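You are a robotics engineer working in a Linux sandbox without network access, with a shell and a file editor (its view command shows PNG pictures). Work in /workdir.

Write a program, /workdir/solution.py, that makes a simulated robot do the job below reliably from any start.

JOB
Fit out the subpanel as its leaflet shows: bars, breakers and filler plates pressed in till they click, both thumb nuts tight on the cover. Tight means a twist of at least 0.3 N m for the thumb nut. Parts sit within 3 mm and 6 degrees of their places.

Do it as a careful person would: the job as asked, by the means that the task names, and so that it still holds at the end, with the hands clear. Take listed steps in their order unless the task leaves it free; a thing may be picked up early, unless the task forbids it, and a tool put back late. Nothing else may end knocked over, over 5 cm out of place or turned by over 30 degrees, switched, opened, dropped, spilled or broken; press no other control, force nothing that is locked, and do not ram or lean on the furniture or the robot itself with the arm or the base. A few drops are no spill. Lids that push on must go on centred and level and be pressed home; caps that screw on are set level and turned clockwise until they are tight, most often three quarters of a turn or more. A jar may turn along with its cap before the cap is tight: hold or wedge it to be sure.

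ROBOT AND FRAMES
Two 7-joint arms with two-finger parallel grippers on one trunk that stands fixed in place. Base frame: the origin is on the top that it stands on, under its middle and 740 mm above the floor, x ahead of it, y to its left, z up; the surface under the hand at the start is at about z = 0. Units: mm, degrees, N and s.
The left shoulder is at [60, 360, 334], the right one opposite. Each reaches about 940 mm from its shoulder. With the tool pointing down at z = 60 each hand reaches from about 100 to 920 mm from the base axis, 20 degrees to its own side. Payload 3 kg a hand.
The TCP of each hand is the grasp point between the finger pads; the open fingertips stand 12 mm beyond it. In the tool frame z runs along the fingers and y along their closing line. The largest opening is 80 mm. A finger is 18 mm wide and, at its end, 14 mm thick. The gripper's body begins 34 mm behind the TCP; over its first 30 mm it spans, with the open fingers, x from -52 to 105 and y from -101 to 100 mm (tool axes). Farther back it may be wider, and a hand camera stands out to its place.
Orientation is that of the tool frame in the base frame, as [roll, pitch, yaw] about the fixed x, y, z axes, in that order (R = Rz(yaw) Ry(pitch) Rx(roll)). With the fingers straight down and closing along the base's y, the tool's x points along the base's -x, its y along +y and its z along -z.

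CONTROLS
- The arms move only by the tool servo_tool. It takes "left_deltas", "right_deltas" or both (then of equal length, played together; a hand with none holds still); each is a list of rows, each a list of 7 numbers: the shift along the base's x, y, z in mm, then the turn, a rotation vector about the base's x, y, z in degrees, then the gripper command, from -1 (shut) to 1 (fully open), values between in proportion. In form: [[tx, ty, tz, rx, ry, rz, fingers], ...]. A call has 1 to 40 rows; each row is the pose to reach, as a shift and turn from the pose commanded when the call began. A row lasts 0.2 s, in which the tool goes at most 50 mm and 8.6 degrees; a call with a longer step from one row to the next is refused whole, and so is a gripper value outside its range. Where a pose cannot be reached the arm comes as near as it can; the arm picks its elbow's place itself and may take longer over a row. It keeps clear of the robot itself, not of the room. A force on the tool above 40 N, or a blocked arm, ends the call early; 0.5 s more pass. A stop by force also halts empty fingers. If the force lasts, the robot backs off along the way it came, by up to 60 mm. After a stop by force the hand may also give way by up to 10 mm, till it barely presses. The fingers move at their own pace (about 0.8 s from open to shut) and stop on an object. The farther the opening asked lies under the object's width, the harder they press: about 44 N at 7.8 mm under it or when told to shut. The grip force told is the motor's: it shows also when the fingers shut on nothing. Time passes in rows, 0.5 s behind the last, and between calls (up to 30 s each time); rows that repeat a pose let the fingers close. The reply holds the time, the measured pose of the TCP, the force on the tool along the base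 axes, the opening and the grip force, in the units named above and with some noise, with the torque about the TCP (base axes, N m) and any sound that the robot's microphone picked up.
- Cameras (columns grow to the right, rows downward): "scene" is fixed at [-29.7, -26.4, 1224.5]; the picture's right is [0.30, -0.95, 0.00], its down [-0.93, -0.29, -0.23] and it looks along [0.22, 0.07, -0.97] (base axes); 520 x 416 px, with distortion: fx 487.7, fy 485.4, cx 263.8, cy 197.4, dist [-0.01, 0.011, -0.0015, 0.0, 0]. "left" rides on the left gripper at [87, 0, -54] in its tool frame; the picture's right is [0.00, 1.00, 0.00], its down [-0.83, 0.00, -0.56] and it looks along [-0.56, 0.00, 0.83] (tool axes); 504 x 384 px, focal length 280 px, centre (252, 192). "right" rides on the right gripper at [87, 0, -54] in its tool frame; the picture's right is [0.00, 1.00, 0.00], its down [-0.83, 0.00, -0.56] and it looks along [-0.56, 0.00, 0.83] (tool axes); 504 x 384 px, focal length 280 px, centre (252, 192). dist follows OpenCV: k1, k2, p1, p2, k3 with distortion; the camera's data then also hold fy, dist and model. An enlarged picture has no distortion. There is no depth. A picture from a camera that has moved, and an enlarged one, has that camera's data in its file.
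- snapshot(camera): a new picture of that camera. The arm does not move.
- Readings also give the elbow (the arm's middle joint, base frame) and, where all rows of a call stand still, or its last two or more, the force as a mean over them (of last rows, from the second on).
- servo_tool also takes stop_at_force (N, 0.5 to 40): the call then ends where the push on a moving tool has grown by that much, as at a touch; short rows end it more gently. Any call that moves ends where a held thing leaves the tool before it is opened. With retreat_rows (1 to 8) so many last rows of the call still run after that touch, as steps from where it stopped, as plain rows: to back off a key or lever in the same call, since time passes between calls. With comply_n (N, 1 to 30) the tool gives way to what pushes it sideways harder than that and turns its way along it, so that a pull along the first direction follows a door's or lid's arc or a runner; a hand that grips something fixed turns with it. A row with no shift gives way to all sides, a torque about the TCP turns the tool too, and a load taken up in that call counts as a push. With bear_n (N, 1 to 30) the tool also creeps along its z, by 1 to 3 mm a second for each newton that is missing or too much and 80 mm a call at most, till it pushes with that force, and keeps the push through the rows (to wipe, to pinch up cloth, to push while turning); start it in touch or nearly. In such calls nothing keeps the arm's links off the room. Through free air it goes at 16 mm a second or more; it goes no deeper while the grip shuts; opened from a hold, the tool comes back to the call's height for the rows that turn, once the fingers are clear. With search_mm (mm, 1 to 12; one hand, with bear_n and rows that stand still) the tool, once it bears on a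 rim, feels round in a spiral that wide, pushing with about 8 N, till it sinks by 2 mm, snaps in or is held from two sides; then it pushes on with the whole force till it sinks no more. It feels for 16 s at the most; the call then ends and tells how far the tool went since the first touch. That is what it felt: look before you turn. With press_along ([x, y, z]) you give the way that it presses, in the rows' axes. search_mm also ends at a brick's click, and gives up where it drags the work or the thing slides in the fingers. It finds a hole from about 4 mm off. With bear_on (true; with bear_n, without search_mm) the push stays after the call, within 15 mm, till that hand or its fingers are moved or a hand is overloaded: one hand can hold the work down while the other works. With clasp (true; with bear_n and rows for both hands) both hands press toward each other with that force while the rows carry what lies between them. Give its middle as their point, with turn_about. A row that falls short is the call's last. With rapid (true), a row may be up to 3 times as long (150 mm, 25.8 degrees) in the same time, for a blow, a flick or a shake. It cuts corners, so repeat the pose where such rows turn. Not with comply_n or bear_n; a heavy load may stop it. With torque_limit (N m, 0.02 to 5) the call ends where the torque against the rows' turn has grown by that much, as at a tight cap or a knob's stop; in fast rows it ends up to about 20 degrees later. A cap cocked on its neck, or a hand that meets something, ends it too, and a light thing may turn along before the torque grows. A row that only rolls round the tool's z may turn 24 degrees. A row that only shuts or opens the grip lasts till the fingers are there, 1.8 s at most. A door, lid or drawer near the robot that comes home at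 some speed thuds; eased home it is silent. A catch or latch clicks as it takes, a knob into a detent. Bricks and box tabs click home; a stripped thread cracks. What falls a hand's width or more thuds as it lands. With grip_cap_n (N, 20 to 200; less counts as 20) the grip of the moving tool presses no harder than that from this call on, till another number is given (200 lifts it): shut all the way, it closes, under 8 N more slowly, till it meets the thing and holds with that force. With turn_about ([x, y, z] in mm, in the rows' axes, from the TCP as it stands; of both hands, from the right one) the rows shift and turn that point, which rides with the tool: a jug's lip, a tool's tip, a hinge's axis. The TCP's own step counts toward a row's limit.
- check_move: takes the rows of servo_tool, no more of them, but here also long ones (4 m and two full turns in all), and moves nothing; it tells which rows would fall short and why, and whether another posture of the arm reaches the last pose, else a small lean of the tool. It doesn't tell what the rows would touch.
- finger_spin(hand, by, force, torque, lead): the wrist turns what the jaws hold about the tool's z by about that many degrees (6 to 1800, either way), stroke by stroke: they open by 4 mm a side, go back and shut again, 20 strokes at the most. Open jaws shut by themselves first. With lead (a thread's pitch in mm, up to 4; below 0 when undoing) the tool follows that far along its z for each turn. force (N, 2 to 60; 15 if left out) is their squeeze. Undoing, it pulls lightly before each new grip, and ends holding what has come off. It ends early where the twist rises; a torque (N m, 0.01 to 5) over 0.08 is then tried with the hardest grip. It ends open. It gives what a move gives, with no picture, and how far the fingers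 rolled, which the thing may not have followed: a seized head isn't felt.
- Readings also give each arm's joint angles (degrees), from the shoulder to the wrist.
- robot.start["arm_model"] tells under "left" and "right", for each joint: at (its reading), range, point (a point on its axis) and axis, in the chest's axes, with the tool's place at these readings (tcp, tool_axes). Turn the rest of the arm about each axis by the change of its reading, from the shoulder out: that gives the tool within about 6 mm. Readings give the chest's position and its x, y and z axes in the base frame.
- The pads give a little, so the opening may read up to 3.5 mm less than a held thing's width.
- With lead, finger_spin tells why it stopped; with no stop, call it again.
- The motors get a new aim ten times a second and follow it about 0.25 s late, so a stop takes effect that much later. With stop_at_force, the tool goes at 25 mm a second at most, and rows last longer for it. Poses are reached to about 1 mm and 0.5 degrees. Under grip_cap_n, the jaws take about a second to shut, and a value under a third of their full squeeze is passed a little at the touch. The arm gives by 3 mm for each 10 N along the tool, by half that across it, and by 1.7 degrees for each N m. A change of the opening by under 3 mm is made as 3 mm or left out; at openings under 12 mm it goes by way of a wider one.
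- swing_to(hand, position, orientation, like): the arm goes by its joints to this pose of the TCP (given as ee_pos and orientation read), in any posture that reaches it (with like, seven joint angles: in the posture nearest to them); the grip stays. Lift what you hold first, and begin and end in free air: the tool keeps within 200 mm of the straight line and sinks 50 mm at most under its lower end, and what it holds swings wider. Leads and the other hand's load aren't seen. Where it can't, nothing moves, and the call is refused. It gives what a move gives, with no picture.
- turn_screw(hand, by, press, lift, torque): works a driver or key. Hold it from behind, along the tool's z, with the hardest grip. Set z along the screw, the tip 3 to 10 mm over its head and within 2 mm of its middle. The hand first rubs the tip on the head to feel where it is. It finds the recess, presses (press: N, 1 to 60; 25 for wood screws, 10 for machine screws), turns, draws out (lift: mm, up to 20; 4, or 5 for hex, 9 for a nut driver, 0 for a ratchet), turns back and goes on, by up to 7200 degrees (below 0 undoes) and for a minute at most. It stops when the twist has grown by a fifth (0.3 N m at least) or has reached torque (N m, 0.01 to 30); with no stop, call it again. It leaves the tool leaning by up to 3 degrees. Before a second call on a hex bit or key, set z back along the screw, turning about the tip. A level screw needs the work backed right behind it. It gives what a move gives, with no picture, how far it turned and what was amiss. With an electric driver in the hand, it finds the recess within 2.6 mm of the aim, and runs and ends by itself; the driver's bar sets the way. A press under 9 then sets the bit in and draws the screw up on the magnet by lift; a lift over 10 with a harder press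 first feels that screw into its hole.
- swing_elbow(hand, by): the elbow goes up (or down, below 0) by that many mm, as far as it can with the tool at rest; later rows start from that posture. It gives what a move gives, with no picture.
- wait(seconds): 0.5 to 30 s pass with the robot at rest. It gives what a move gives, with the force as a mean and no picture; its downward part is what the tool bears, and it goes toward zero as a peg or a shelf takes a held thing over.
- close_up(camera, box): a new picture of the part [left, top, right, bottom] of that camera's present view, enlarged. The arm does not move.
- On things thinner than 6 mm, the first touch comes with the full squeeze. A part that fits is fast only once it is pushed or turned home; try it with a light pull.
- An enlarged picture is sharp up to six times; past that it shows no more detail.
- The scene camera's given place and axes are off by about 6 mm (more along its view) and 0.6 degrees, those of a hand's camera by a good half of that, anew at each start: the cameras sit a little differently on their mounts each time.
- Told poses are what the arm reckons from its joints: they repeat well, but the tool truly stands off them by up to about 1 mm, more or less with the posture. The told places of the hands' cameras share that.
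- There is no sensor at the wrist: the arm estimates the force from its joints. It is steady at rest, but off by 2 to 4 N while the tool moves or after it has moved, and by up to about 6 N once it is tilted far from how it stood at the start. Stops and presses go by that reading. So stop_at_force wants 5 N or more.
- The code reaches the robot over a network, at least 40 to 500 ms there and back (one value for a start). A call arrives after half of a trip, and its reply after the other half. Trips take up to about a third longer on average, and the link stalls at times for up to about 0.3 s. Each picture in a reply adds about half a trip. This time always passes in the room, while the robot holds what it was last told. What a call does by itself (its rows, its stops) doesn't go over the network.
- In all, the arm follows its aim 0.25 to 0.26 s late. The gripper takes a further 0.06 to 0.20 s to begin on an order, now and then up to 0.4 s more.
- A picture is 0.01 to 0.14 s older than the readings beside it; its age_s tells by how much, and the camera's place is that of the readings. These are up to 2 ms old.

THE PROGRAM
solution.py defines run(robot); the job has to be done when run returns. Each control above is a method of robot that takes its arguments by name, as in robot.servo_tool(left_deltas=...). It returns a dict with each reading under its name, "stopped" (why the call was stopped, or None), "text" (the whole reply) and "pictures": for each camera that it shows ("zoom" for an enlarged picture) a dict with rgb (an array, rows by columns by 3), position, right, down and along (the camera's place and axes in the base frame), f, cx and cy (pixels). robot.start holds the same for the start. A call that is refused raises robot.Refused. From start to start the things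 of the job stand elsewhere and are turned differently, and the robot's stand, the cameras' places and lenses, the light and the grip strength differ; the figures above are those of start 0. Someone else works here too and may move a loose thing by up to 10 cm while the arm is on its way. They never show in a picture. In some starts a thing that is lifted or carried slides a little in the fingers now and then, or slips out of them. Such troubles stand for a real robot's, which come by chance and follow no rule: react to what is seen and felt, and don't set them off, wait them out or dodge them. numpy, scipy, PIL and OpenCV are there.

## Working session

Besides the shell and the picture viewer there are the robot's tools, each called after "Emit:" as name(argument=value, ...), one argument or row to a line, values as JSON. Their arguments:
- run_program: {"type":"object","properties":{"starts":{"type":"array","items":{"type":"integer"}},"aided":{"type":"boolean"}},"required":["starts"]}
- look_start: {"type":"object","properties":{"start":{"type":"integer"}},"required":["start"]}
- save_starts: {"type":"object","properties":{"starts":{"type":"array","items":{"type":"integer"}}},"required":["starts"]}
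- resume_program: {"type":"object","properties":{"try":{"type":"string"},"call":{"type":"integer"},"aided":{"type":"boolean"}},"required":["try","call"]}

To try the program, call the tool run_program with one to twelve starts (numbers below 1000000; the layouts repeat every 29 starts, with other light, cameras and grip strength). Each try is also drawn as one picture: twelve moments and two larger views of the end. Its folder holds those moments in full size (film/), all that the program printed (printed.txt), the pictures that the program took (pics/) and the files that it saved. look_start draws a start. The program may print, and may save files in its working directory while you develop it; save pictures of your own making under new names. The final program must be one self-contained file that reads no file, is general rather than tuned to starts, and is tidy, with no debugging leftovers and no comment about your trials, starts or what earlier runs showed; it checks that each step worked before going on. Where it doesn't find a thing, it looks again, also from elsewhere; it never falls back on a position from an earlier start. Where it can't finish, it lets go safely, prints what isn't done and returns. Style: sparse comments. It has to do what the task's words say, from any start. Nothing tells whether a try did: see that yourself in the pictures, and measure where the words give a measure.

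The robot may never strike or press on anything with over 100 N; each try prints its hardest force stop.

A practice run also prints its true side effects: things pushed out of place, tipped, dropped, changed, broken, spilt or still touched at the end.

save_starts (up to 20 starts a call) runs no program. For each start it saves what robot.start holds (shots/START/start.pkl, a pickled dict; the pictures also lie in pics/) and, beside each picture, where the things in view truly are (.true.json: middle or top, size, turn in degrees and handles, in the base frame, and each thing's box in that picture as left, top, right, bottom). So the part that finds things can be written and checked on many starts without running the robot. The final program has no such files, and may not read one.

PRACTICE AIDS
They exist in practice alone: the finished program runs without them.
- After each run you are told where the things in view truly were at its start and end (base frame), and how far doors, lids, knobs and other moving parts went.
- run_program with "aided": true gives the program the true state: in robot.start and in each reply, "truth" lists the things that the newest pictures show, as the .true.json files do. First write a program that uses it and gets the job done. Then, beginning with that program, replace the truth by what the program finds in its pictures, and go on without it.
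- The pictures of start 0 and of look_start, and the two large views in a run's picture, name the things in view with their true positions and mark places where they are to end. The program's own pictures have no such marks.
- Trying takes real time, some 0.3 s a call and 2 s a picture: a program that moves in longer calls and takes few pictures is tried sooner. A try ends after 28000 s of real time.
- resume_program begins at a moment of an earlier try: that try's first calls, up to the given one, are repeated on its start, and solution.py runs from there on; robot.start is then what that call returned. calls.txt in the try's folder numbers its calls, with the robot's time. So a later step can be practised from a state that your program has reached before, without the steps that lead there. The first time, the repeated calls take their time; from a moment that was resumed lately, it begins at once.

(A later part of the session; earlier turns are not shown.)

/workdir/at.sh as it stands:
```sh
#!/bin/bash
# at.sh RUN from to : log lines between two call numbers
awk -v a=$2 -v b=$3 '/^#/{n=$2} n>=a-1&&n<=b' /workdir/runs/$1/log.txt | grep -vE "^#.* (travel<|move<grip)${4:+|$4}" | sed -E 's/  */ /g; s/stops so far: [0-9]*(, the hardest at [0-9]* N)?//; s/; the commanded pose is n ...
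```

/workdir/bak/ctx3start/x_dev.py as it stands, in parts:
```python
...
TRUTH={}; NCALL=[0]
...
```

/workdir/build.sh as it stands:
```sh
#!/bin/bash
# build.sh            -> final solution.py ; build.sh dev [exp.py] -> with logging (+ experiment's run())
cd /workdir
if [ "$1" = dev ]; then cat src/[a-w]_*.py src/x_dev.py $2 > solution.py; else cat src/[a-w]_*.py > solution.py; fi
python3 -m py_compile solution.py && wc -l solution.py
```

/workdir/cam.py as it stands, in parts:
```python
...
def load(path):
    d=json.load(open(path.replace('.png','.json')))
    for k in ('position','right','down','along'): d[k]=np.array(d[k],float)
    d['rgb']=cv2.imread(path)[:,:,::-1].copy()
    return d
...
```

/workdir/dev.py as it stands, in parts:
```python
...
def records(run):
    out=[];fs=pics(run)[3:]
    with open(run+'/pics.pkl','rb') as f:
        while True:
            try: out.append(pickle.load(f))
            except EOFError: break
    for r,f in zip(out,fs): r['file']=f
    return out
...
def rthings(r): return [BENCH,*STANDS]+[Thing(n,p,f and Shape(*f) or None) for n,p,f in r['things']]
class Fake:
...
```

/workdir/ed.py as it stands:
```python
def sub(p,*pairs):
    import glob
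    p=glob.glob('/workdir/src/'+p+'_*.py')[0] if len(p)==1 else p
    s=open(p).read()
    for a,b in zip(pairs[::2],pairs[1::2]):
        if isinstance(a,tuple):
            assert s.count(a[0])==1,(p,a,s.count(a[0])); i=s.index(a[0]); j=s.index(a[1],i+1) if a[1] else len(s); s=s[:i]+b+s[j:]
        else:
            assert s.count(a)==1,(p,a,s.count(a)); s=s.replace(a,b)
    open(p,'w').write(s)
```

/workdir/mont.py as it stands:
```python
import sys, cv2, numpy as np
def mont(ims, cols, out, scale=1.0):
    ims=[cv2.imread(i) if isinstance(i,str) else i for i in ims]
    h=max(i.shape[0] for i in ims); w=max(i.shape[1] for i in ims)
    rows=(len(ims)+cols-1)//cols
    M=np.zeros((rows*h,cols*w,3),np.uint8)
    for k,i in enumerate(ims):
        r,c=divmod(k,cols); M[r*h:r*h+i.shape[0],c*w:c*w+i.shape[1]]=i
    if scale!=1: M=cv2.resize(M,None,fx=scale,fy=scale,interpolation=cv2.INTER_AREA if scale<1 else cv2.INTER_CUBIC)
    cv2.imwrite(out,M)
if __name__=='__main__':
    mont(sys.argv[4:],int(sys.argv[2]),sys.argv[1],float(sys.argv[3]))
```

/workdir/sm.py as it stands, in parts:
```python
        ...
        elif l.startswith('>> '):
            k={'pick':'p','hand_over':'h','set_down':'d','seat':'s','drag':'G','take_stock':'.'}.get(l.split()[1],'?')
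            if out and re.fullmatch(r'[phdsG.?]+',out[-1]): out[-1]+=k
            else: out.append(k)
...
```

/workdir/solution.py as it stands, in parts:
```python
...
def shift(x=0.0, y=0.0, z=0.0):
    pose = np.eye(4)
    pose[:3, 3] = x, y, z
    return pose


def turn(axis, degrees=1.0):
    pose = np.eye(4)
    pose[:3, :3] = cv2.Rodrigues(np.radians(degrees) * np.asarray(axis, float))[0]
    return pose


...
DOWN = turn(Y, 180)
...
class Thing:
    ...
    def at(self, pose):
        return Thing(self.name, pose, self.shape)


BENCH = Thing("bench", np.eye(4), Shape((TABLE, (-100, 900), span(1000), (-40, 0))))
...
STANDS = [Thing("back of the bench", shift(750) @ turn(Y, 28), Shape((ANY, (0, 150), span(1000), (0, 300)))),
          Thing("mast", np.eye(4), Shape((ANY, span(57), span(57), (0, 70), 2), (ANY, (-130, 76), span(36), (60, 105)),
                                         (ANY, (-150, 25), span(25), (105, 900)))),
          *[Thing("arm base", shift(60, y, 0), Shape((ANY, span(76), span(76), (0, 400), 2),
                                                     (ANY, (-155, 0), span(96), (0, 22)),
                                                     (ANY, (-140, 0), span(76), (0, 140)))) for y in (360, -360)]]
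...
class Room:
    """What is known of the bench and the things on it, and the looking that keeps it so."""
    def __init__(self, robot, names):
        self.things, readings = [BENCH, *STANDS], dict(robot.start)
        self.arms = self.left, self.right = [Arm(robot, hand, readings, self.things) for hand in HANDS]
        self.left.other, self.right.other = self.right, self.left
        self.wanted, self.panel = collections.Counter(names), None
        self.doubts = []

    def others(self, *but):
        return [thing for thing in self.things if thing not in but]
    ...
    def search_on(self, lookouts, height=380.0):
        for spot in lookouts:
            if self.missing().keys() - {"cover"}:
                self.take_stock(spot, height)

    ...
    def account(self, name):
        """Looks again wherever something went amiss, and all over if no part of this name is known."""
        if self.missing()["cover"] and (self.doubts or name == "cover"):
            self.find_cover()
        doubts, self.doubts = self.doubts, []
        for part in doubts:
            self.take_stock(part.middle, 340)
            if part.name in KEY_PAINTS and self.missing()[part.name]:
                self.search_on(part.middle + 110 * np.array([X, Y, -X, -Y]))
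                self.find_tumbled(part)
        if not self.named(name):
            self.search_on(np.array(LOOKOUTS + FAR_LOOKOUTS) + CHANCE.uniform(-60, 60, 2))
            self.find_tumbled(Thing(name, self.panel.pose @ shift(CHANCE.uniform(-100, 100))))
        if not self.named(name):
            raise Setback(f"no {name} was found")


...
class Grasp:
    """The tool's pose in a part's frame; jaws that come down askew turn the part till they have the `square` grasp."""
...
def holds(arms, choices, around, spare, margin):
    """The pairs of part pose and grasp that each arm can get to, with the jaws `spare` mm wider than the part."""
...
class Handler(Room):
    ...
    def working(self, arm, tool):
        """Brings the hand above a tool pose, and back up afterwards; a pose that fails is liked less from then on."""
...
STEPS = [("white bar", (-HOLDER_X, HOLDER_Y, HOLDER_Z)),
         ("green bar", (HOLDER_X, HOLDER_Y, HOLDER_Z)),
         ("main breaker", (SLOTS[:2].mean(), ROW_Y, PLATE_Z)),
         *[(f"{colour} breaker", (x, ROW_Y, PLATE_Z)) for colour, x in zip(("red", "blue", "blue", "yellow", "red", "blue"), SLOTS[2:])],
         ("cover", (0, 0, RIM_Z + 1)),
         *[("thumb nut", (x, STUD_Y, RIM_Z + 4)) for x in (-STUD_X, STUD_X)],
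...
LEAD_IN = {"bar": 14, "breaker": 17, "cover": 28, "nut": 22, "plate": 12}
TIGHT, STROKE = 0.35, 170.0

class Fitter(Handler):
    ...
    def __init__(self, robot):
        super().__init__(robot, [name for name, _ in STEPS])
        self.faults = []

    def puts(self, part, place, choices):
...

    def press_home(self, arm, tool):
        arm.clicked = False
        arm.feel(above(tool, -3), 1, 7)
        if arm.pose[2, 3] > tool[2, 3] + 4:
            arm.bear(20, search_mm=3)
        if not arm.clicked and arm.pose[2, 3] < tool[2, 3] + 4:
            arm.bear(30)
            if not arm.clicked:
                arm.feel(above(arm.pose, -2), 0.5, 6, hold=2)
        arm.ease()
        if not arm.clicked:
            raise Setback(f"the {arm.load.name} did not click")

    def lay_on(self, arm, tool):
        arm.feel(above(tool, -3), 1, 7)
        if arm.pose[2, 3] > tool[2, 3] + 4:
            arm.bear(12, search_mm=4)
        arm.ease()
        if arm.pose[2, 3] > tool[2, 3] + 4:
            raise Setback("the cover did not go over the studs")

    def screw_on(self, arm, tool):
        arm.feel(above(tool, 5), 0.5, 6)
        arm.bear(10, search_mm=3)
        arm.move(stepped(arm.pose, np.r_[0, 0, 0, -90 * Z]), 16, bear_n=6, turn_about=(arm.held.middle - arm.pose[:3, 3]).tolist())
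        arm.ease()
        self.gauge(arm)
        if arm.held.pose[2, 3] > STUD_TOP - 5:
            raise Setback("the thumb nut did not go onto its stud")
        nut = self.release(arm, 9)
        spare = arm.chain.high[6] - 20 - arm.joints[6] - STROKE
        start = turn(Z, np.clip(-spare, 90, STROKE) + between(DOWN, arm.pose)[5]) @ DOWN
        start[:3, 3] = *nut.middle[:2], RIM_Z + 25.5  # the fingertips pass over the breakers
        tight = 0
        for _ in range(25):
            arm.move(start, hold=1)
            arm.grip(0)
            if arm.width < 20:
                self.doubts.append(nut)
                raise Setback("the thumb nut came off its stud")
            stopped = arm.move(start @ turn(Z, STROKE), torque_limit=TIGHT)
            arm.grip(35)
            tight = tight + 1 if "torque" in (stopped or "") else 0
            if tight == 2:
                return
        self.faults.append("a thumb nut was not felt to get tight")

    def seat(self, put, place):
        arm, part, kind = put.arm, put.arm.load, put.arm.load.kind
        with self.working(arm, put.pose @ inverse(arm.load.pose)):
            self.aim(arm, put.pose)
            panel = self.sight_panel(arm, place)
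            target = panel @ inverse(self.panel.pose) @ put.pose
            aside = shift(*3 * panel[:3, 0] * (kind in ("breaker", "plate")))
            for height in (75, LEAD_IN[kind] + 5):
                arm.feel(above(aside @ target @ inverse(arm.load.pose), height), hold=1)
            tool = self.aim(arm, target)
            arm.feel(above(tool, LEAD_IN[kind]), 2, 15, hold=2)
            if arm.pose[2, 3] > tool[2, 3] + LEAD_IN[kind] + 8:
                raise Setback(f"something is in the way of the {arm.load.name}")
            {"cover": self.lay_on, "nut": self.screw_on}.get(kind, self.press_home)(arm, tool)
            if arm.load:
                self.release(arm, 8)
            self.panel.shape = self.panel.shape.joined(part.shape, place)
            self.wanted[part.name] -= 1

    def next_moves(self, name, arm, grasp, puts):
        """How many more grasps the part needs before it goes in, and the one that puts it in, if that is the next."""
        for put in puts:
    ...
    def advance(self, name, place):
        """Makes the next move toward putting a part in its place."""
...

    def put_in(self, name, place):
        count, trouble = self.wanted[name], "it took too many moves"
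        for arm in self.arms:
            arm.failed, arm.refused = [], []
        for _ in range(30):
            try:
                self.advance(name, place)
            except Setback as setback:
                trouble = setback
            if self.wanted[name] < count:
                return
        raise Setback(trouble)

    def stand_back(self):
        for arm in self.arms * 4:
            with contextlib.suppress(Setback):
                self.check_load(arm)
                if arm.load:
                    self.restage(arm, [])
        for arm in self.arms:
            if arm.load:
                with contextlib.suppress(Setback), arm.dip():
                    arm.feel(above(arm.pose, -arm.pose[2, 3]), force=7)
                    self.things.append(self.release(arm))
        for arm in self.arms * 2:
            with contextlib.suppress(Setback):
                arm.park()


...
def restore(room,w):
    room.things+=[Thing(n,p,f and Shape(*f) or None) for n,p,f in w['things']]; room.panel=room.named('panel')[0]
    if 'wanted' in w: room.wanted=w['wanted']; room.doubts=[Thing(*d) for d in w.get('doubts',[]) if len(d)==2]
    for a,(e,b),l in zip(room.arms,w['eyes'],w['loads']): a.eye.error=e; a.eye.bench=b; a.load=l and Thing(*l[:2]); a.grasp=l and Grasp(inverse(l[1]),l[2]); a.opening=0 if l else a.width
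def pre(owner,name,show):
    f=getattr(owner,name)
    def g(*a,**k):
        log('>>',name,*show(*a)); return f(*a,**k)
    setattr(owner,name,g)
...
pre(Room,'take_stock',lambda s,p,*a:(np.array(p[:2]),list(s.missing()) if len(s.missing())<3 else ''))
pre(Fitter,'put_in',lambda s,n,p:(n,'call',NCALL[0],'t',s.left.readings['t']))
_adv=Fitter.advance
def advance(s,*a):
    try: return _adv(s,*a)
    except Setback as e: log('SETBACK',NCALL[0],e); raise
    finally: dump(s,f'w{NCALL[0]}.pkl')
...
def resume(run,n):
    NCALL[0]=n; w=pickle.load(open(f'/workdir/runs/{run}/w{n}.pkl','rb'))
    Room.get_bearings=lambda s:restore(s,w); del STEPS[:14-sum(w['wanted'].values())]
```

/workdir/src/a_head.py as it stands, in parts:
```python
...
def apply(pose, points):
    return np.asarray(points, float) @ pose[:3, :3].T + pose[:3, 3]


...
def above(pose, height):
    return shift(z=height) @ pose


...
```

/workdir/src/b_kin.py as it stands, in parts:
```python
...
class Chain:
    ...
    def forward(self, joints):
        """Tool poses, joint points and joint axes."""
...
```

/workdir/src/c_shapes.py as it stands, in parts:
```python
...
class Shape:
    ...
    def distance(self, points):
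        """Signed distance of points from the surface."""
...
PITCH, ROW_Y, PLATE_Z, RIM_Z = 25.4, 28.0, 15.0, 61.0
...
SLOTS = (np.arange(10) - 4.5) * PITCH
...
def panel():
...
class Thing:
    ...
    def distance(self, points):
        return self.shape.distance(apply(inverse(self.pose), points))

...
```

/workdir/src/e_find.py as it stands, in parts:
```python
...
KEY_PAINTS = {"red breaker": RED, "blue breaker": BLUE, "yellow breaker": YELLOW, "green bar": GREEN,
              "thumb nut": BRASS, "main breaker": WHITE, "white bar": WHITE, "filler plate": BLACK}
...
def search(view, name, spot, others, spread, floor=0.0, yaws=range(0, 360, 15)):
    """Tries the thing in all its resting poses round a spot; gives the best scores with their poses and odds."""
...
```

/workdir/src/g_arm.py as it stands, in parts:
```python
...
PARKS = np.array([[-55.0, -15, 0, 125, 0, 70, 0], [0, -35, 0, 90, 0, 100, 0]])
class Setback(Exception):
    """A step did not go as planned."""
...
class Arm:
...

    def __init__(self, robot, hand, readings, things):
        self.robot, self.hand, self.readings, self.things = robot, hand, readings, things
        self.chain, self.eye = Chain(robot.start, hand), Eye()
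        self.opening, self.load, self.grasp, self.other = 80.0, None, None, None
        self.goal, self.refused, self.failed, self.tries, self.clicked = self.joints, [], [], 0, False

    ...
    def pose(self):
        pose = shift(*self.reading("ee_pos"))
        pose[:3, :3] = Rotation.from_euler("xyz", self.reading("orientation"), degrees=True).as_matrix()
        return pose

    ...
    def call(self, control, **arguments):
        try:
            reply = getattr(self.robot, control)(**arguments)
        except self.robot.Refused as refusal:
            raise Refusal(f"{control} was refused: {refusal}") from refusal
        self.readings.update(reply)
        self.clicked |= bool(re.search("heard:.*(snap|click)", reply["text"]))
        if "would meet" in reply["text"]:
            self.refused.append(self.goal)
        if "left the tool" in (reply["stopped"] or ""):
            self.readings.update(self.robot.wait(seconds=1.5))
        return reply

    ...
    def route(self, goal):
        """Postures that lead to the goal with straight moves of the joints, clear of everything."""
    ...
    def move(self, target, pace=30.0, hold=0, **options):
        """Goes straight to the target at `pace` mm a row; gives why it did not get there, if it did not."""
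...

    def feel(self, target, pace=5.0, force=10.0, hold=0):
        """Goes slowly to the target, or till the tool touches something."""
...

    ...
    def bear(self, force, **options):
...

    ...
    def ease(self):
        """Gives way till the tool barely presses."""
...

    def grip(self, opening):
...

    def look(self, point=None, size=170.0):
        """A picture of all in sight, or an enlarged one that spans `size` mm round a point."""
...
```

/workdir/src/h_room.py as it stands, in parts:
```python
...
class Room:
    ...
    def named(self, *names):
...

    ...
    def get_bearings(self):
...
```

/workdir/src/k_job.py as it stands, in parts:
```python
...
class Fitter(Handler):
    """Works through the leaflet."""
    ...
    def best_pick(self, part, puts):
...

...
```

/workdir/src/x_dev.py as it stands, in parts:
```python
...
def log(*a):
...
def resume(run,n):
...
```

```bash
cd /workdir && export OMP_NUM_THREADS=1; python3 - <<'E'
from ed import sub
sub('g','''        costs, sound = np.abs(stops[:, None] - stops).max(2) + 30, set()
''','''        places = self.chain.forward(stops)[0][:, :3, 3] / (3 if self.load else 20)
        costs, sound = np.abs(stops[:, None] - stops).max(2) + np.linalg.norm(places[:, None] - places, axis=2) + 30, set()
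''')
sub('k','''        for other in sorted(self.named(*KEY_PAINTS), key=lambda other: np.linalg.norm(other.middle - parts[0].middle))[:4]:
            if pick := self.best_pick(other, []):
''','''        for other in sorted(self.named(*KEY_PAINTS), key=lambda other: parts[0].distance(other.middle)):
            if parts[0].distance(other.middle) < 200 and (pick := self.best_pick(other, [])):
''')
E
cat > tmp/m4.py <<'E'
import sys; sys.path.insert(0,'/workdir')
from dev import *
for s,n in [(92,623),(105,821),(93,717),(106,318),(92,703),(106,526),(100,665),(99,540),(106,754),(100,765),(105,367),(105,750),(106,351)]:
    R=records(f'runs/028_start{s}')
    a=[r for r in R if r['n']<n][-1]; b=[r for r in R if r['n']>n][0]
    room=Fitter(Fake(s)); room.things+=rthings(a)[5:]
    arm=room.left if a['hand']=='left' else room.right
    arm.readings[f'{arm.hand}_joint angles']=a['joints']; arm.readings[f'{arm.other.hand}_joint angles']=max(PARKS,key=lambda p:arm.room(np.array([a['joints'],b['joints']]),p).min()); arm.readings[f'{arm.hand}_width']=a['width']
    arm.load=Thing(*a['load']); t=time.time()
    try: w=arm.route(b['joints']); print(s,n,arm.chain.forward(np.array(w))[0][:,2,3].round(),round(time.time()-t,1))
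    except Setback as e: print(s,n,e,round(time.time()-t,1))
E
python3 tmp/m4.py
```

```text
92 623 [199. 160.] 0.3
105 821 [233. 187. 117.] 0.7
93 717 [202. 160.] 0.2
106 318 [274. 274. 154.] 1.3
92 703 [183. 161.] 0.2
106 526 [200. 161.] 0.2
100 665 [210. 159.] 0.2
99 540 [210. 159.] 0.4
106 754 [209. 160.] 0.3
100 765 [214. 161.] 0.3
105 367 [333. 354. 160.] 1.8
105 750 [407. 160.] 0.6
106 351 [227. 467. 161.] 1.6
```

```bash
cd /workdir; W=200 ./at.sh 028_start105 262 291 "swing|dip|look<"; echo; W=260 ./at.sh 028_start106 1066 1079 "swing|dip|look<"; echo; W=200 ./at.sh 028_start93 484 497 "swing|dip|look<"
```

```text
 gauge 0.1s True 0.96 0.96 [-25.57 0.23 15.77] [0.26 -0. -0.97]
>> seat green bar right 2.85 [0. -0.97 0.26]
 gauge 0.2s True 0.94 0.94 [-25.62 0.22 15.82] [0.26 0. -0.97]
 sight_panel 0.3s 1.0 [0.67 -1.4 0.05 0. -0. -0.06]
# 271 r move<feel<seat 494.4 [274.4 58.3 120.9] F [-0.5 0.1 -1.4] w 15.5 s10
# 272 r move<feel<seat 497.7 [273.8 58.9 63.4] F [0. 0.6 -1. ] w 15.5 s10
 gauge 0.2s True 0.93 0.93 [-25.63 0.18 15.87] [0.26 0. -0.97]
# 274 r move<feel<seat 499.9 [274.2 57.8 59.8] F [-0.7 0.2 -0.5] w 15.5 s15
# 275 r move<feel<press_home 503.8 [273.5 59.1 47.4] F [-2.1 1.1 0.7] w 15.5 s7 stopped in row 16 (right hand): the force on the tool changed by as much as was asked; the commanded pose now lies on th
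# 276 r move<bear<press_home 507.1 [273.6 60. 45.2] F [-8.2 -9. 30.8] w 15.5 {'bear_n': 30, 'press_along': [0, 0, -1]}
# 277 r move<feel<press_home 508.8 [273.4 60.3 44.7] F [-0.6 0.5 2.3] w 15.5 s6  stopped in row 6 (right hand): the force on the tool passed its limit at 62 N 
SETBACK 278 the green bar did not click
>> seat green bar right 3.55 [0. 0.97 0.26]
 gauge 0.3s True 0.77 0.77 [-25.24 0.11 15.95] [0.26 0. -0.97]
 sight_panel 0.3s 0.98 [1.53 -1.46 0.29 -0. -0. -0.2 ]
# 284 r move<feel<seat 522.4 [274.5 7.6 121. ] F [-0.3 0.5 0. ] w 15.5 s10 
# 285 r move<feel<seat 525.8 [274.5 7.5 64.4] F [-1. 0.6 -0.9] w 15.5 s10 
 gauge 0.2s True 0.79 0.79 [-25.2 0. 15.89] [0.26 0. -0.97]
# 287 r move<feel<seat 528.0 [275. 8.4 59.4] F [-1.9 1.1 -0.2] w 15.5 s15 
# 288 r move<feel<press_home 531.9 [273.5 8. 45.1] F [-0.2 0.7 0.5] w 15.5 s7  stopped in row 16 (right hand): the force on the tool changed by as much as was asked; the commanded pose now lies on the
# 289 r move<bear<press_home 535.2 [273.8 8.1 44.3] F [-0.5 -2.2 28.8] w 15.5 {'bear_n': 30, 'press_along': [0, 0, -1]} 
# 290 r move<feel<press_home 537.0 [273.5 8.1 45.1] F [0. -0.3 5.5] w 15.5 s6  stopped in row 6 (right hand): the force on the tool changed by as much as was asked; the commanded pose now lies on the 
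SETBACK 291 the green bar did not click
>> set_down [520. -280. 0.] [0. 0. 1.]

 gauge 0.2s True 0.82 0.82 [-1.07 -0.2 23.04] [-0. -0. -1.]
 sight_panel 2.0s 0.79 [-0.89 -1.01 -0.29 -0. -0. -0.08]
# 1069 r move<feel<seat 2299.6 [303.5 9.2 154.7] F [-0.6 2.6 0.6] w 27.4 s10 
# 1070 r move<feel<seat 2302.8 [303.7 9.8 97.8] F [-0.1 1.9 2. ] w 27.4 s10 
 gauge 4.8s True 0.73 0.8 [0.63 -0.22 24.19] [-0.09 -0. -1. ]
# 1072 r move<feel<seat 2310.0 [303.7 10. 93.6] F [0.6 1.3 0.1] w 27.4 s15 
# 1073 r move<feel<press_home 2312.6 [303.4 10.7 86.9] F [-0.6 3. 0.1] w 27.4 s7  stopped in row 10 (right hand): the force on the tool changed by as much as was asked; the commanded pose now lies on the row's line, as far along as the tool got
# 1074 r move<bear<press_home 2316.2 [302.6 11.5 82.1] F [-0.1 1.1 3. ] w 27.4 {'bear_n': 20, 'press_along': [0, 0, -1], 'search_mm': 3} the right tool went since the first touch: [-0.7, 0.7, -4.6]  stopped in row 13 (right hand): it sank and bears again, or i
# 1075 r move<bear<press_home 2317.5 [302.6 11.6 81.1] F [1.9 5.4 -1.7] w 27.4 {'bear_n': 30, 'press_along': [0, 0, -1]} heard: snap, pop  stopped in row 4 (right hand): the force on the tool passed its limit at 42 N 
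>> put_in filler plate call 1077 t 2321.3
>> pick filler plate [57.08 -192.78 11. ] left 8.57 10 [0. 2.8 24.92] [-0. -0.26 -0.97]

 locate 1.2s ['yellow breaker'] [460. -260. 34.5] -> yellow breaker [459.78 -261.72 34.5 ] z [-0. -0. 1.] x [1. 0.01 0. ] 0.58
>> pick yellow breaker [459.78 -261.72 34.5 ] right 2.34 46 [0. 0. 57.] [-0. -0. -1.]
 locate 1.1s ['yellow breaker'] [459.78 -261.72 34.5 ] -> yellow breaker [461.07 -261.9 34.5 ] z [0. 0. 1.] x [1. 0.01 -0. ] 0.71
# 489 r move<feel<pick 945.6 [460.8 -262.2 117.3] F [-1.9 -2.2 1.7] w 61.8 s10
# 490 r move<feel<pick 949.5 [460.8 -261.9 57.5] F [-2.2 -0.3 1.5] w 61.8 s10
# 491 r move<feel<pick 950.3 [460.7 -261.9 56.6] F [-2.6 -0.4 0.5] w 61.8 s10
SETBACK 494 the yellow breaker was missed
>> take_stock [461.07 -261.9 ] ['yellow breaker']
```

```bash
cd /workdir && python3 - <<'E'
import glob,re,collections
C=collections.Counter()
for d in sorted(glob.glob('/workdir/runs/02[468]*')):
    for l in open(d+'/log.txt'):
        if l.startswith('>> put_in'): step=l[10:].split(' call')[0].split()[-1]
        if l.startswith('#') and 'press_home' in l and 'ease' not in l:
            k='search' if 'search_mm' in l else 'bear' if 'bear_n' in l else 'extra' if "force': 6" in l else 'feel'
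            C[step,k,'heard' in l]+=1
        m=re.search(r'heard: ([a-z, ]*?)( stop|$| hard)',l)
        if m and '028' in d and m[1].strip() not in('snap','thud'): print(d[-4:],step,l.split()[1],l.split()[3],m[1],end=' | ')
print(); print(sorted(C.items()))
E
grep -E "^# 49[23] " runs/028_start93/log.txt | cut -c1-250; W=200 ./at.sh 028_start93 496 501 "swing|dip|look<" | head -4
```

```text
t106 plate 1075 move<bear<press_home snap, pop | rt90 nut 954 move<screw_on<seat pop | rt93 nut 861 move<screw_on<seat pop | rt93 plate 1049 move<bear<press_home snap, pop | rt97 plate 1083 move<bear<press_home snap, pop | 
[(('bar', 'bear', False), 3), (('bar', 'bear', True), 24), (('bar', 'extra', False), 3), (('bar', 'feel', False), 40), (('bar', 'search', False), 4), (('bar', 'search', True), 13), (('breaker', 'bear', True), 100), (('breaker', 'feel', False), 112), (('breaker', 'search', False), 6), (('breaker', 'search', True), 12), (('plate', 'bear', True), 17), (('plate', 'feel', False), 26), (('plate', 'search', False), 4), (('plate', 'search', True), 9)]
# 492 r move<grip<seize 951.0 [ 460.5 -261.9   56.7] F [-1.1  0.3  0.9] w 61.8  stops so far: 1, the hardest at 40 N stopped in row 1 (right hand): the force on the tool passed its limit at 40 N (the readings are from after the stop); the commanded p
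# 493 r move<grip<seize 952.0 [ 460.5 -262.    56.6] F [-1.2  0.2  0.8] w 61.8  stops so far: 1, the hardest at 40 N
 locate 1.1s ['yellow breaker'] [447.58 -259.32 15. ] -> yellow breaker [461.28 -261.61 34.5 ] z [0. 0. 1.] x [1. 0.01 -0. ] 0.71
>> pick yellow breaker [461.28 -261.61 34.5 ] right 2.67 46 [0. 0. 57.] [-0. -0. -1.]
```

```bash
cd /workdir && python3 - <<'E'
from ed import sub
sub('k','''            if not arm.clicked:
                arm.feel(above(arm.pose, -2), 0.5, 6, hold=2)
''','')
E
for x in "93 1049" "97 1083" "106 1075"; do set -- $x; awk -v a=$2 '/^#/{n=$2} n>=a-2&&n<=a+3' runs/028_start$1/log.txt | grep "^#" | sed -E 's/  */ /g; s/stops so far: [0-9]*(, the hardest at [0-9]* N)?//; s/; the commanded pose.*//; s/hardest press.*[0-9] N //; s/.press_along.: .0, 0, -1.//' | cut -c1-300; echo; done; grep -h -o "heard: [a-z, ]*" runs/0[12]*/log.txt | sed -E 's/ (stops|hardest|stopped|the).*//' | sort | uniq -c
```

```text
# 1047 l move<feel<seat 2245.9 [353.8 111.8 92.8] F [-0.5 -1.5 1.1] w 27.2 {'stop_at_force': 15} 
# 1048 l move<feel<press_home 2248.8 [353.9 112.7 83.3] F [0. 1.8 1.1] w 27.2 {'stop_at_force': 7}  stopped in row 11 (left hand): the force on the tool changed by as much as was asked
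# 1049 l move<bear<press_home 2251.9 [354.3 113. 80.6] F [-5.6 8.9 29. ] w 27.2 {'bear_n': 30, } heard: snap, pop 
# 1050 l move<ease<press_home 2252.9 [354.2 113. 80.7] F [ 4.4 -1.3 3.7] w 27.2 
# 1051 l move<grip<release 2254.5 [354.2 113. 80.7] F [-0.1 -1.9 0.1] w 35.2 
# 1052 l move<dip<__exit__ 2257.1 [351.7 114. 178.3] F [-0.6 -1.2 -0.1] w 35.2 

# 1081 l move<feel<seat 2698.9 [353.2 -90.7 94.5] F [ 0.3 -0.8 2.8] w 27.3 {'stop_at_force': 15} 
# 1082 l move<feel<press_home 2702.9 [352.5 -91.1 83.8] F [-1. 0. 3.4] w 27.3 {'stop_at_force': 7}  stopped in row 15 (left hand): the force on the tool changed by as much as was asked
# 1083 l move<bear<press_home 2706.5 [352.7 -90. 81. ] F [-4.8 9.3 29.8] w 27.3 {'bear_n': 30, } heard: snap, pop 
# 1084 l move<ease<press_home 2707.9 [352.7 -89.9 81. ] F [ 3.5 -5. 5.5] w 27.3 
# 1085 l move<ease<press_home 2709.0 [352.7 -89.9 81. ] F [ 1.9 -3.1 1.5] w 27.3 
# 1086 l move<grip<release 2710.5 [351.9 -89.4 81.4] F [0.7 1.5 1.5] w 35.1 heard: snap 

# 1073 r move<feel<press_home 2312.6 [303.4 10.7 86.9] F [-0.6 3. 0.1] w 27.4 {'stop_at_force': 7}  stopped in row 10 (right hand): the force on the tool changed by as much as was asked
# 1074 r move<bear<press_home 2316.2 [302.6 11.5 82.1] F [-0.1 1.1 3. ] w 27.4 {'bear_n': 20, , 'search_mm': 3} the right tool went since the first touch: [-0.7, 0.7, -4.6]  stopped in row 13 (right hand): it sank and bears again, or is held from two sides
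# 1075 r move<bear<press_home 2317.5 [302.6 11.6 81.1] F [ 1.9 5.4 -1.7] w 27.4 {'bear_n': 30, } heard: snap, pop  stopped in row 4 (right hand): the force on the tool passed its limit at 42 N (the readings are from after the stop)
# 1076 r move<grip<release 2318.7 [302.7 11.5 81.1] F [0.2 1.9 0.9] w 35.1 
# 1077 r move<dip<__exit__ 2321.3 [302.5 11.9 181.5] F [ 0.4 2.6 -0.5] w 35.1 
# 1078 r swing<travel<park 2324.0 [ 537.6 -355.9 285.7] F [0.9 2.7 0.1] w 35.1 

      7 heard: pop
      2 heard: pop fingers rolled
      2 heard: pop, pop
    181 heard: snap
      3 heard: snap, pop
      1 heard: snap, pop, pop
      1 heard: snap, snap
     37 heard: thud
      1 heard: thud, thud
```

```bash
cd /workdir && ls runs/028_start93/w105*.pkl; cat > tmp/e13.py <<'E'
resume('028_start93',1052)
def _run(robot):
    f=Fitter(robot); f.get_bearings(); arm=f.left
    def truth():
        arm.look(); log([{k:v for k,v in t.items() if k not in('box','size')} for t in TRUTH['last'] if 'filler' in t['name'] or 'main' in t['name']])
    truth()
    arm.grip(0)
    for x,top in ((SLOTS[8],79.5),(SLOTS[7],84),(SLOTS[:2].mean(),84)):
        tool=arm.pose; tool[:3,3]=apply(f.panel.pose,(x,ROW_Y,top+12))
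        arm.move(above(tool,30)); arm.move(above(tool,8),hold=2); arm.feel(above(tool,-3),1,7)
        arm.bear(15); arm.bear(28); arm.ease(); arm.move(above(tool,40))
    arm.grip(80); truth()
E
./build.sh dev tmp/e13.py
```

```text
runs/028_start93/w1052.pkl
2064 solution.py
```

Emit:
resume_program(
  try="028_start93",
  call=1052,
  aided=true,
)

```text
start 93: the program ran to its end; ended at 2300 s after 25 calls; force stops 6, the hardest at 48 N; side effects: none; picture: runs/029_start93/film.png
truly, at the start (base frame, mm): subpanel cover middle [393.0, 634.0, 30.0], turned 179.0 degrees; white neutral bar middle [474.0, 271.0, 7.0], turned 137.0 degrees; green ground bar middle [490.0, 134.0, 7.0], turned -177.0 degrees; red breaker middle [423.0, -51.0, 12.0], turned -106.0 degrees; blue breaker middle [564.0, -47.0, 12.0], turned 47.0 degrees; blue breaker middle [625.0, -175.0, 12.0], turned 179.0 degrees; yellow breaker middle [478.0, -159.0, 12.0], turned -79.0 degrees; red breaker middle [236.0, -285.0, 12.0], turned -15.0 degrees; blue breaker middle [489.0, -255.0, 12.0], turned 109.0 degrees; filler plate middle [249.0, -180.0, 11.0], turned 15.0 degrees; thumb nut middle [504.0, 357.0, 9.0], turned -28.0 degrees; subpanel leaflet middle [664.0, 240.0, 133.0], turned -90.0 degrees; cover rest middle [399.0, 541.0, 9.0], turned -96.0 degrees; manifold leaflet middle [886.0, 230.0, 133.0], turned 90.0 degrees
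truly, at the end (base frame, mm): subpanel cover middle [326.0, 201.0, 75.0], turned -90.0 degrees; white main breaker middle [353.0, 302.0, 51.0], turned -90.0 degrees; red breaker middle [353.0, 162.0, 51.0], turned -90.0 degrees; blue breaker middle [353.0, 137.0, 51.0], turned -90.0 degrees; blue breaker middle [353.0, 238.0, 51.0], turned -90.0 degrees; yellow breaker middle [353.0, 187.0, 51.0], turned -90.0 degrees; red breaker middle [353.0, 263.0, 51.0], turned -90.0 degrees; blue breaker middle [353.0, 213.0, 51.0], turned -90.0 degrees; filler plate middle [249.0, -180.0, 11.0], turned 15.0 degrees; filler plate middle [354.0, 112.0, 69.0], turned -90.0 degrees; thumb nut middle [305.0, 49.0, 74.0], turned 138.0 degrees; thumb nut middle [305.0, 351.0, 74.0], turned -155.0 degrees; cover rest middle [399.0, 541.0, 9.0], turned -96.0 degrees; subpanel leaflet middle [664.0, 240.0, 133.0], turned -90.0 degrees
```

```bash
cd /workdir; cat runs/029_start93/log.txt | sed -E 's/  */ /g; s/stops so far: [0-9]*(, the hardest at [0-9]* N)?//; s/; the commanded pose.*//; s/hardest press.*[0-9] N //; s/.press_along.: .0, 0, -1.//' | cut -c1-420 | grep -E "bear|feel|name|heard"
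```

```text
[{'name': 'filler plate', 'centre': [249.0, -180.0, 11.0], 'yaw': 15.0, 'tilt': 0, 'foot_top_z': [0.0, 22.0]}, {'name': 'filler plate', 'centre': [354.0, 112.0, 69.0], 'yaw': -90.0, 'tilt': 0, 'foot_top_z': [58.0, 80.0]}]
# 1057 l move<feel<_run 2263.4 [352.5 111.1 92.5] F [-0.6 -1.5 0.7] w 0.0 {'stop_at_force': 7}  stopped in row 11 (left hand): the force on the tool changed by as much as was asked
# 1058 l move<bear<_run 2266.6 [352.5 111. 92.4] F [-4.5 4.2 13.2] w 0.0 {'bear_n': 15, } 
# 1059 l move<bear<_run 2269.7 [352.5 111. 92.4] F [-8.6 7.8 28.1] w 0.0 {'bear_n': 28, } 
# 1064 l move<feel<_run 2276.0 [352.6 136.4 98.6] F [ 0.3 -1.3 0.7] w 0.0 {'stop_at_force': 7} heard: snap, pop  stopped in row 9 (left hand): the force on the tool changed by as much as was asked
# 1065 l move<bear<_run 2279.2 [352.6 136.4 98.4] F [-3.8 1.9 15.2] w 0.0 {'bear_n': 15, } heard: snap 
# 1066 l move<bear<_run 2282.3 [352.7 136.3 98.3] F [-6.9 4.5 27.1] w 0.0 {'bear_n': 28, } 
# 1071 l move<feel<_run 2289.4 [352.9 302.1 99.8] F [-0.7 -0.5 0.6] w 0.0 {'stop_at_force': 7}  stopped in row 7 (left hand): the force on the tool changed by as much as was asked
# 1072 l move<bear<_run 2292.6 [354.5 302. 99.1] F [-2.8 -0.3 16.3] w 0.0 {'bear_n': 15, } 
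# 1073 l move<bear<_run 2295.7 [353. 302.1 98.3] F [-11.4 0.2 29.3] w 0.0 {'bear_n': 28, } heard: snap 
[{'name': 'white main breaker', 'centre': [353.0, 302.0, 51.0], 'yaw': -90.0, 'tilt': 0, 'foot_top_z': [16.0, 86.0]}, {'name': 'filler plate', 'centre': [249.0, -180.0, 11.0], 'yaw': 15.0, 'tilt': 0, 'foot_top_z': [0.0, 22.0]}, {'name': 'filler plate', 'centre': [354.0, 112.0, 69.0], 'yaw': -90.0, 'tilt': 0, 'foot_top_z': [58.0, 80.0]}]
```

```bash
cd /workdir && export OMP_NUM_THREADS=1; python3 - <<'E'
from ed import sub
sub('g','''    def __init__(self, robot, hand, readings, things):
        self.robot, self.hand, self.readings, self.things = robot, hand, readings, things
''','''    def __init__(self, robot, hand, readings, things, sounds):
        self.robot, self.hand, self.readings, self.things, self.sounds = robot, hand, readings, things, sounds
''','''self.tries, self.clicked = self.joints, [], [], 0, False''','''self.tries = self.joints, [], [], 0''',
'''        self.clicked |= bool(re.search("heard:.*(snap|click)", reply["text"]))
''','''        self.sounds.update(re.findall(r"\\w+", " ".join(re.findall("heard:(.*)", reply["text"]))))
''')
sub('h','''        self.things, readings = [BENCH, *STANDS], dict(robot.start)
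''','''        self.things, self.sounds, readings = [BENCH, *STANDS], collections.Counter(), dict(robot.start)
''','readings, self.things) for hand','readings, self.things, self.sounds) for hand')
sub('k',('''    def press_home(''','''    def screw_on'''),'''    def press_home(self, arm, tool):
        snaps = self.sounds["snap"]
        arm.feel(above(tool, -3), 1, 7)
        if arm.pose[2, 3] > tool[2, 3] + 4:
            arm.bear(20, search_mm=3)
        if self.sounds["snap"] == snaps and arm.pose[2, 3] < tool[2, 3] + 4:
            arm.bear(30)
        arm.ease()
        if self.sounds["snap"] == snaps or arm.pose[2, 3] > tool[2, 3] + 8:
            raise Setback(f"the {arm.load.name} did not click")

    def lay_on(self, arm, tool):
        arm.feel(above(tool, -3), 1, 7)
        if arm.pose[2, 3] > tool[2, 3] + 4:
            arm.bear(12, search_mm=4)
        arm.ease()
        if arm.pose[2, 3] > tool[2, 3] + 4:
            raise Setback("the cover did not go over the studs")
        arm.feel(shift(*1.5 * self.panel.pose[:3, 0]) @ arm.pose, 0.5, 6)  # its play goes to the side of the filler plates
        arm.ease()

''','''            self.wanted[part.name] -= 1
''','''            self.wanted[part.name] -= 1
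            if kind in PRESS_SPOTS:
                self.latched.append(part.at(target))
''','''        self.faults = []
''','''        self.faults, self.latched = [], []
''','''TIGHT, STROKE =''','''PRESS_SPOTS = {"bar": (0, 24), "breaker": (24, 58), "plate": (0, 22)}  # opening of the fingertips, and height on the part
TIGHT, STROKE =''',
('''    def put_in(''','''    def stand_back'''),'''    def press_again(self, part):
        opening, height = PRESS_SPOTS[part.kind]
        ways = [(part.pose, Grasp(shift(z=height + 12) @ turn(Z, yaw) @ DOWN, opening)) for yaw in (0, 180)]
        for press in holds(self.arms, ways, self.things, 0, -3)[:1]:
            arm, tool = press.arm, press.pose @ press.grasp.pose
            with contextlib.suppress(Setback), self.working(arm, tool):
                arm.grip(opening)
                if not arm.feel(above(tool, 16), hold=2) and arm.feel(above(tool, -5), 1, 7):
                    arm.bear(30)
                    arm.ease()

    def unlatched(self):
        return len(self.latched) - self.sounds["snap"] + self.sounds["pop"]

    def secure(self, place):
        """Presses the fitted parts, the nearest first, till as many latches have snapped again as were heard to pop open."""
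        spot = apply(self.panel.pose, place)
        parts = sorted((part for part in self.latched if part.kind != "bar" or self.wanted["cover"]), key=lambda part: part.distance(spot))
        for part in parts[:3] + parts * 2:
            if self.unlatched() > 0:
                self.press_again(part)
        if self.unlatched() > 0:
            self.faults.append("a part was heard to pop loose and did not click in again")
        self.sounds["snap"] += self.unlatched()

    def put_in(self, name, place):
        count, trouble = self.wanted[name], "it took too many moves"
        for arm in self.arms:
            arm.failed, arm.refused = [], []
        self.searches = 0
        for _ in range(30):
            try:
                self.advance(name, place)
            except Setback as setback:
                trouble = setback
            if self.wanted[name] < count:
                return self.secure(place)
        raise Setback(trouble)

''')
sub('h','''        self.doubts = []

    def others''','''        self.doubts, self.searches = [], 0

    def others''','''        if not self.named(name):
            self.search_on(np''','''        if not self.named(name) and self.searches < 6:
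            self.searches += 1
            self.search_on(np''')
sub('x','''    Room.get_bearings=lambda s:restore(s,w); del STEPS[:14-sum(w['wanted'].values())]''','''    done=STEPS[:14-sum(w['wanted'].values())]; del STEPS[:len(done)]
    def gb(s):
        restore(s,w); s.latched=[Thing(n,s.panel.pose@shift(*p)) for n,p in done if n.split()[-1] in PRESS_SPOTS]; s.sounds['snap']=len(s.latched)
    Room.get_bearings=gb''',"pre(Fitter,'put_in'","pre(Fitter,'press_again',lambda s,p:(p.name,p.middle,s.unlatched()))\npre(Fitter,'put_in'")
sub('sm.py',"'take_stock':'.'}","'take_stock':'.','press_again':'R'}","[phdsG.?]","[phdsGR.?]","        if l.startswith('>> put_in'):","""        m=re.search(r'heard: [a-z, ]*(pop|crack)|leant',l)
        if m: out.append(f'[{m[0]}@{l.split()[1]}]')
        if l.startswith('>> put_in'):""")
E
grep -n "def move" -A8 src/g_arm.py | tail -3; ./build.sh dev; python3 -c "import solution"; python3 -m pyflakes solution.py 2>&1 | head
```

```text
208-        return stopped or ("fell short" if max(apart(self.pose, target)) > 3 else None)
209-
210-    def feel(self, target, pace=5.0, force=10.0, hold=0):
2088 solution.py
python3.13: No module named pyflakes
```

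```bash
cd /workdir; cp -r src bak/run030; ./build.sh dev
```

```text
2088 solution.py
```

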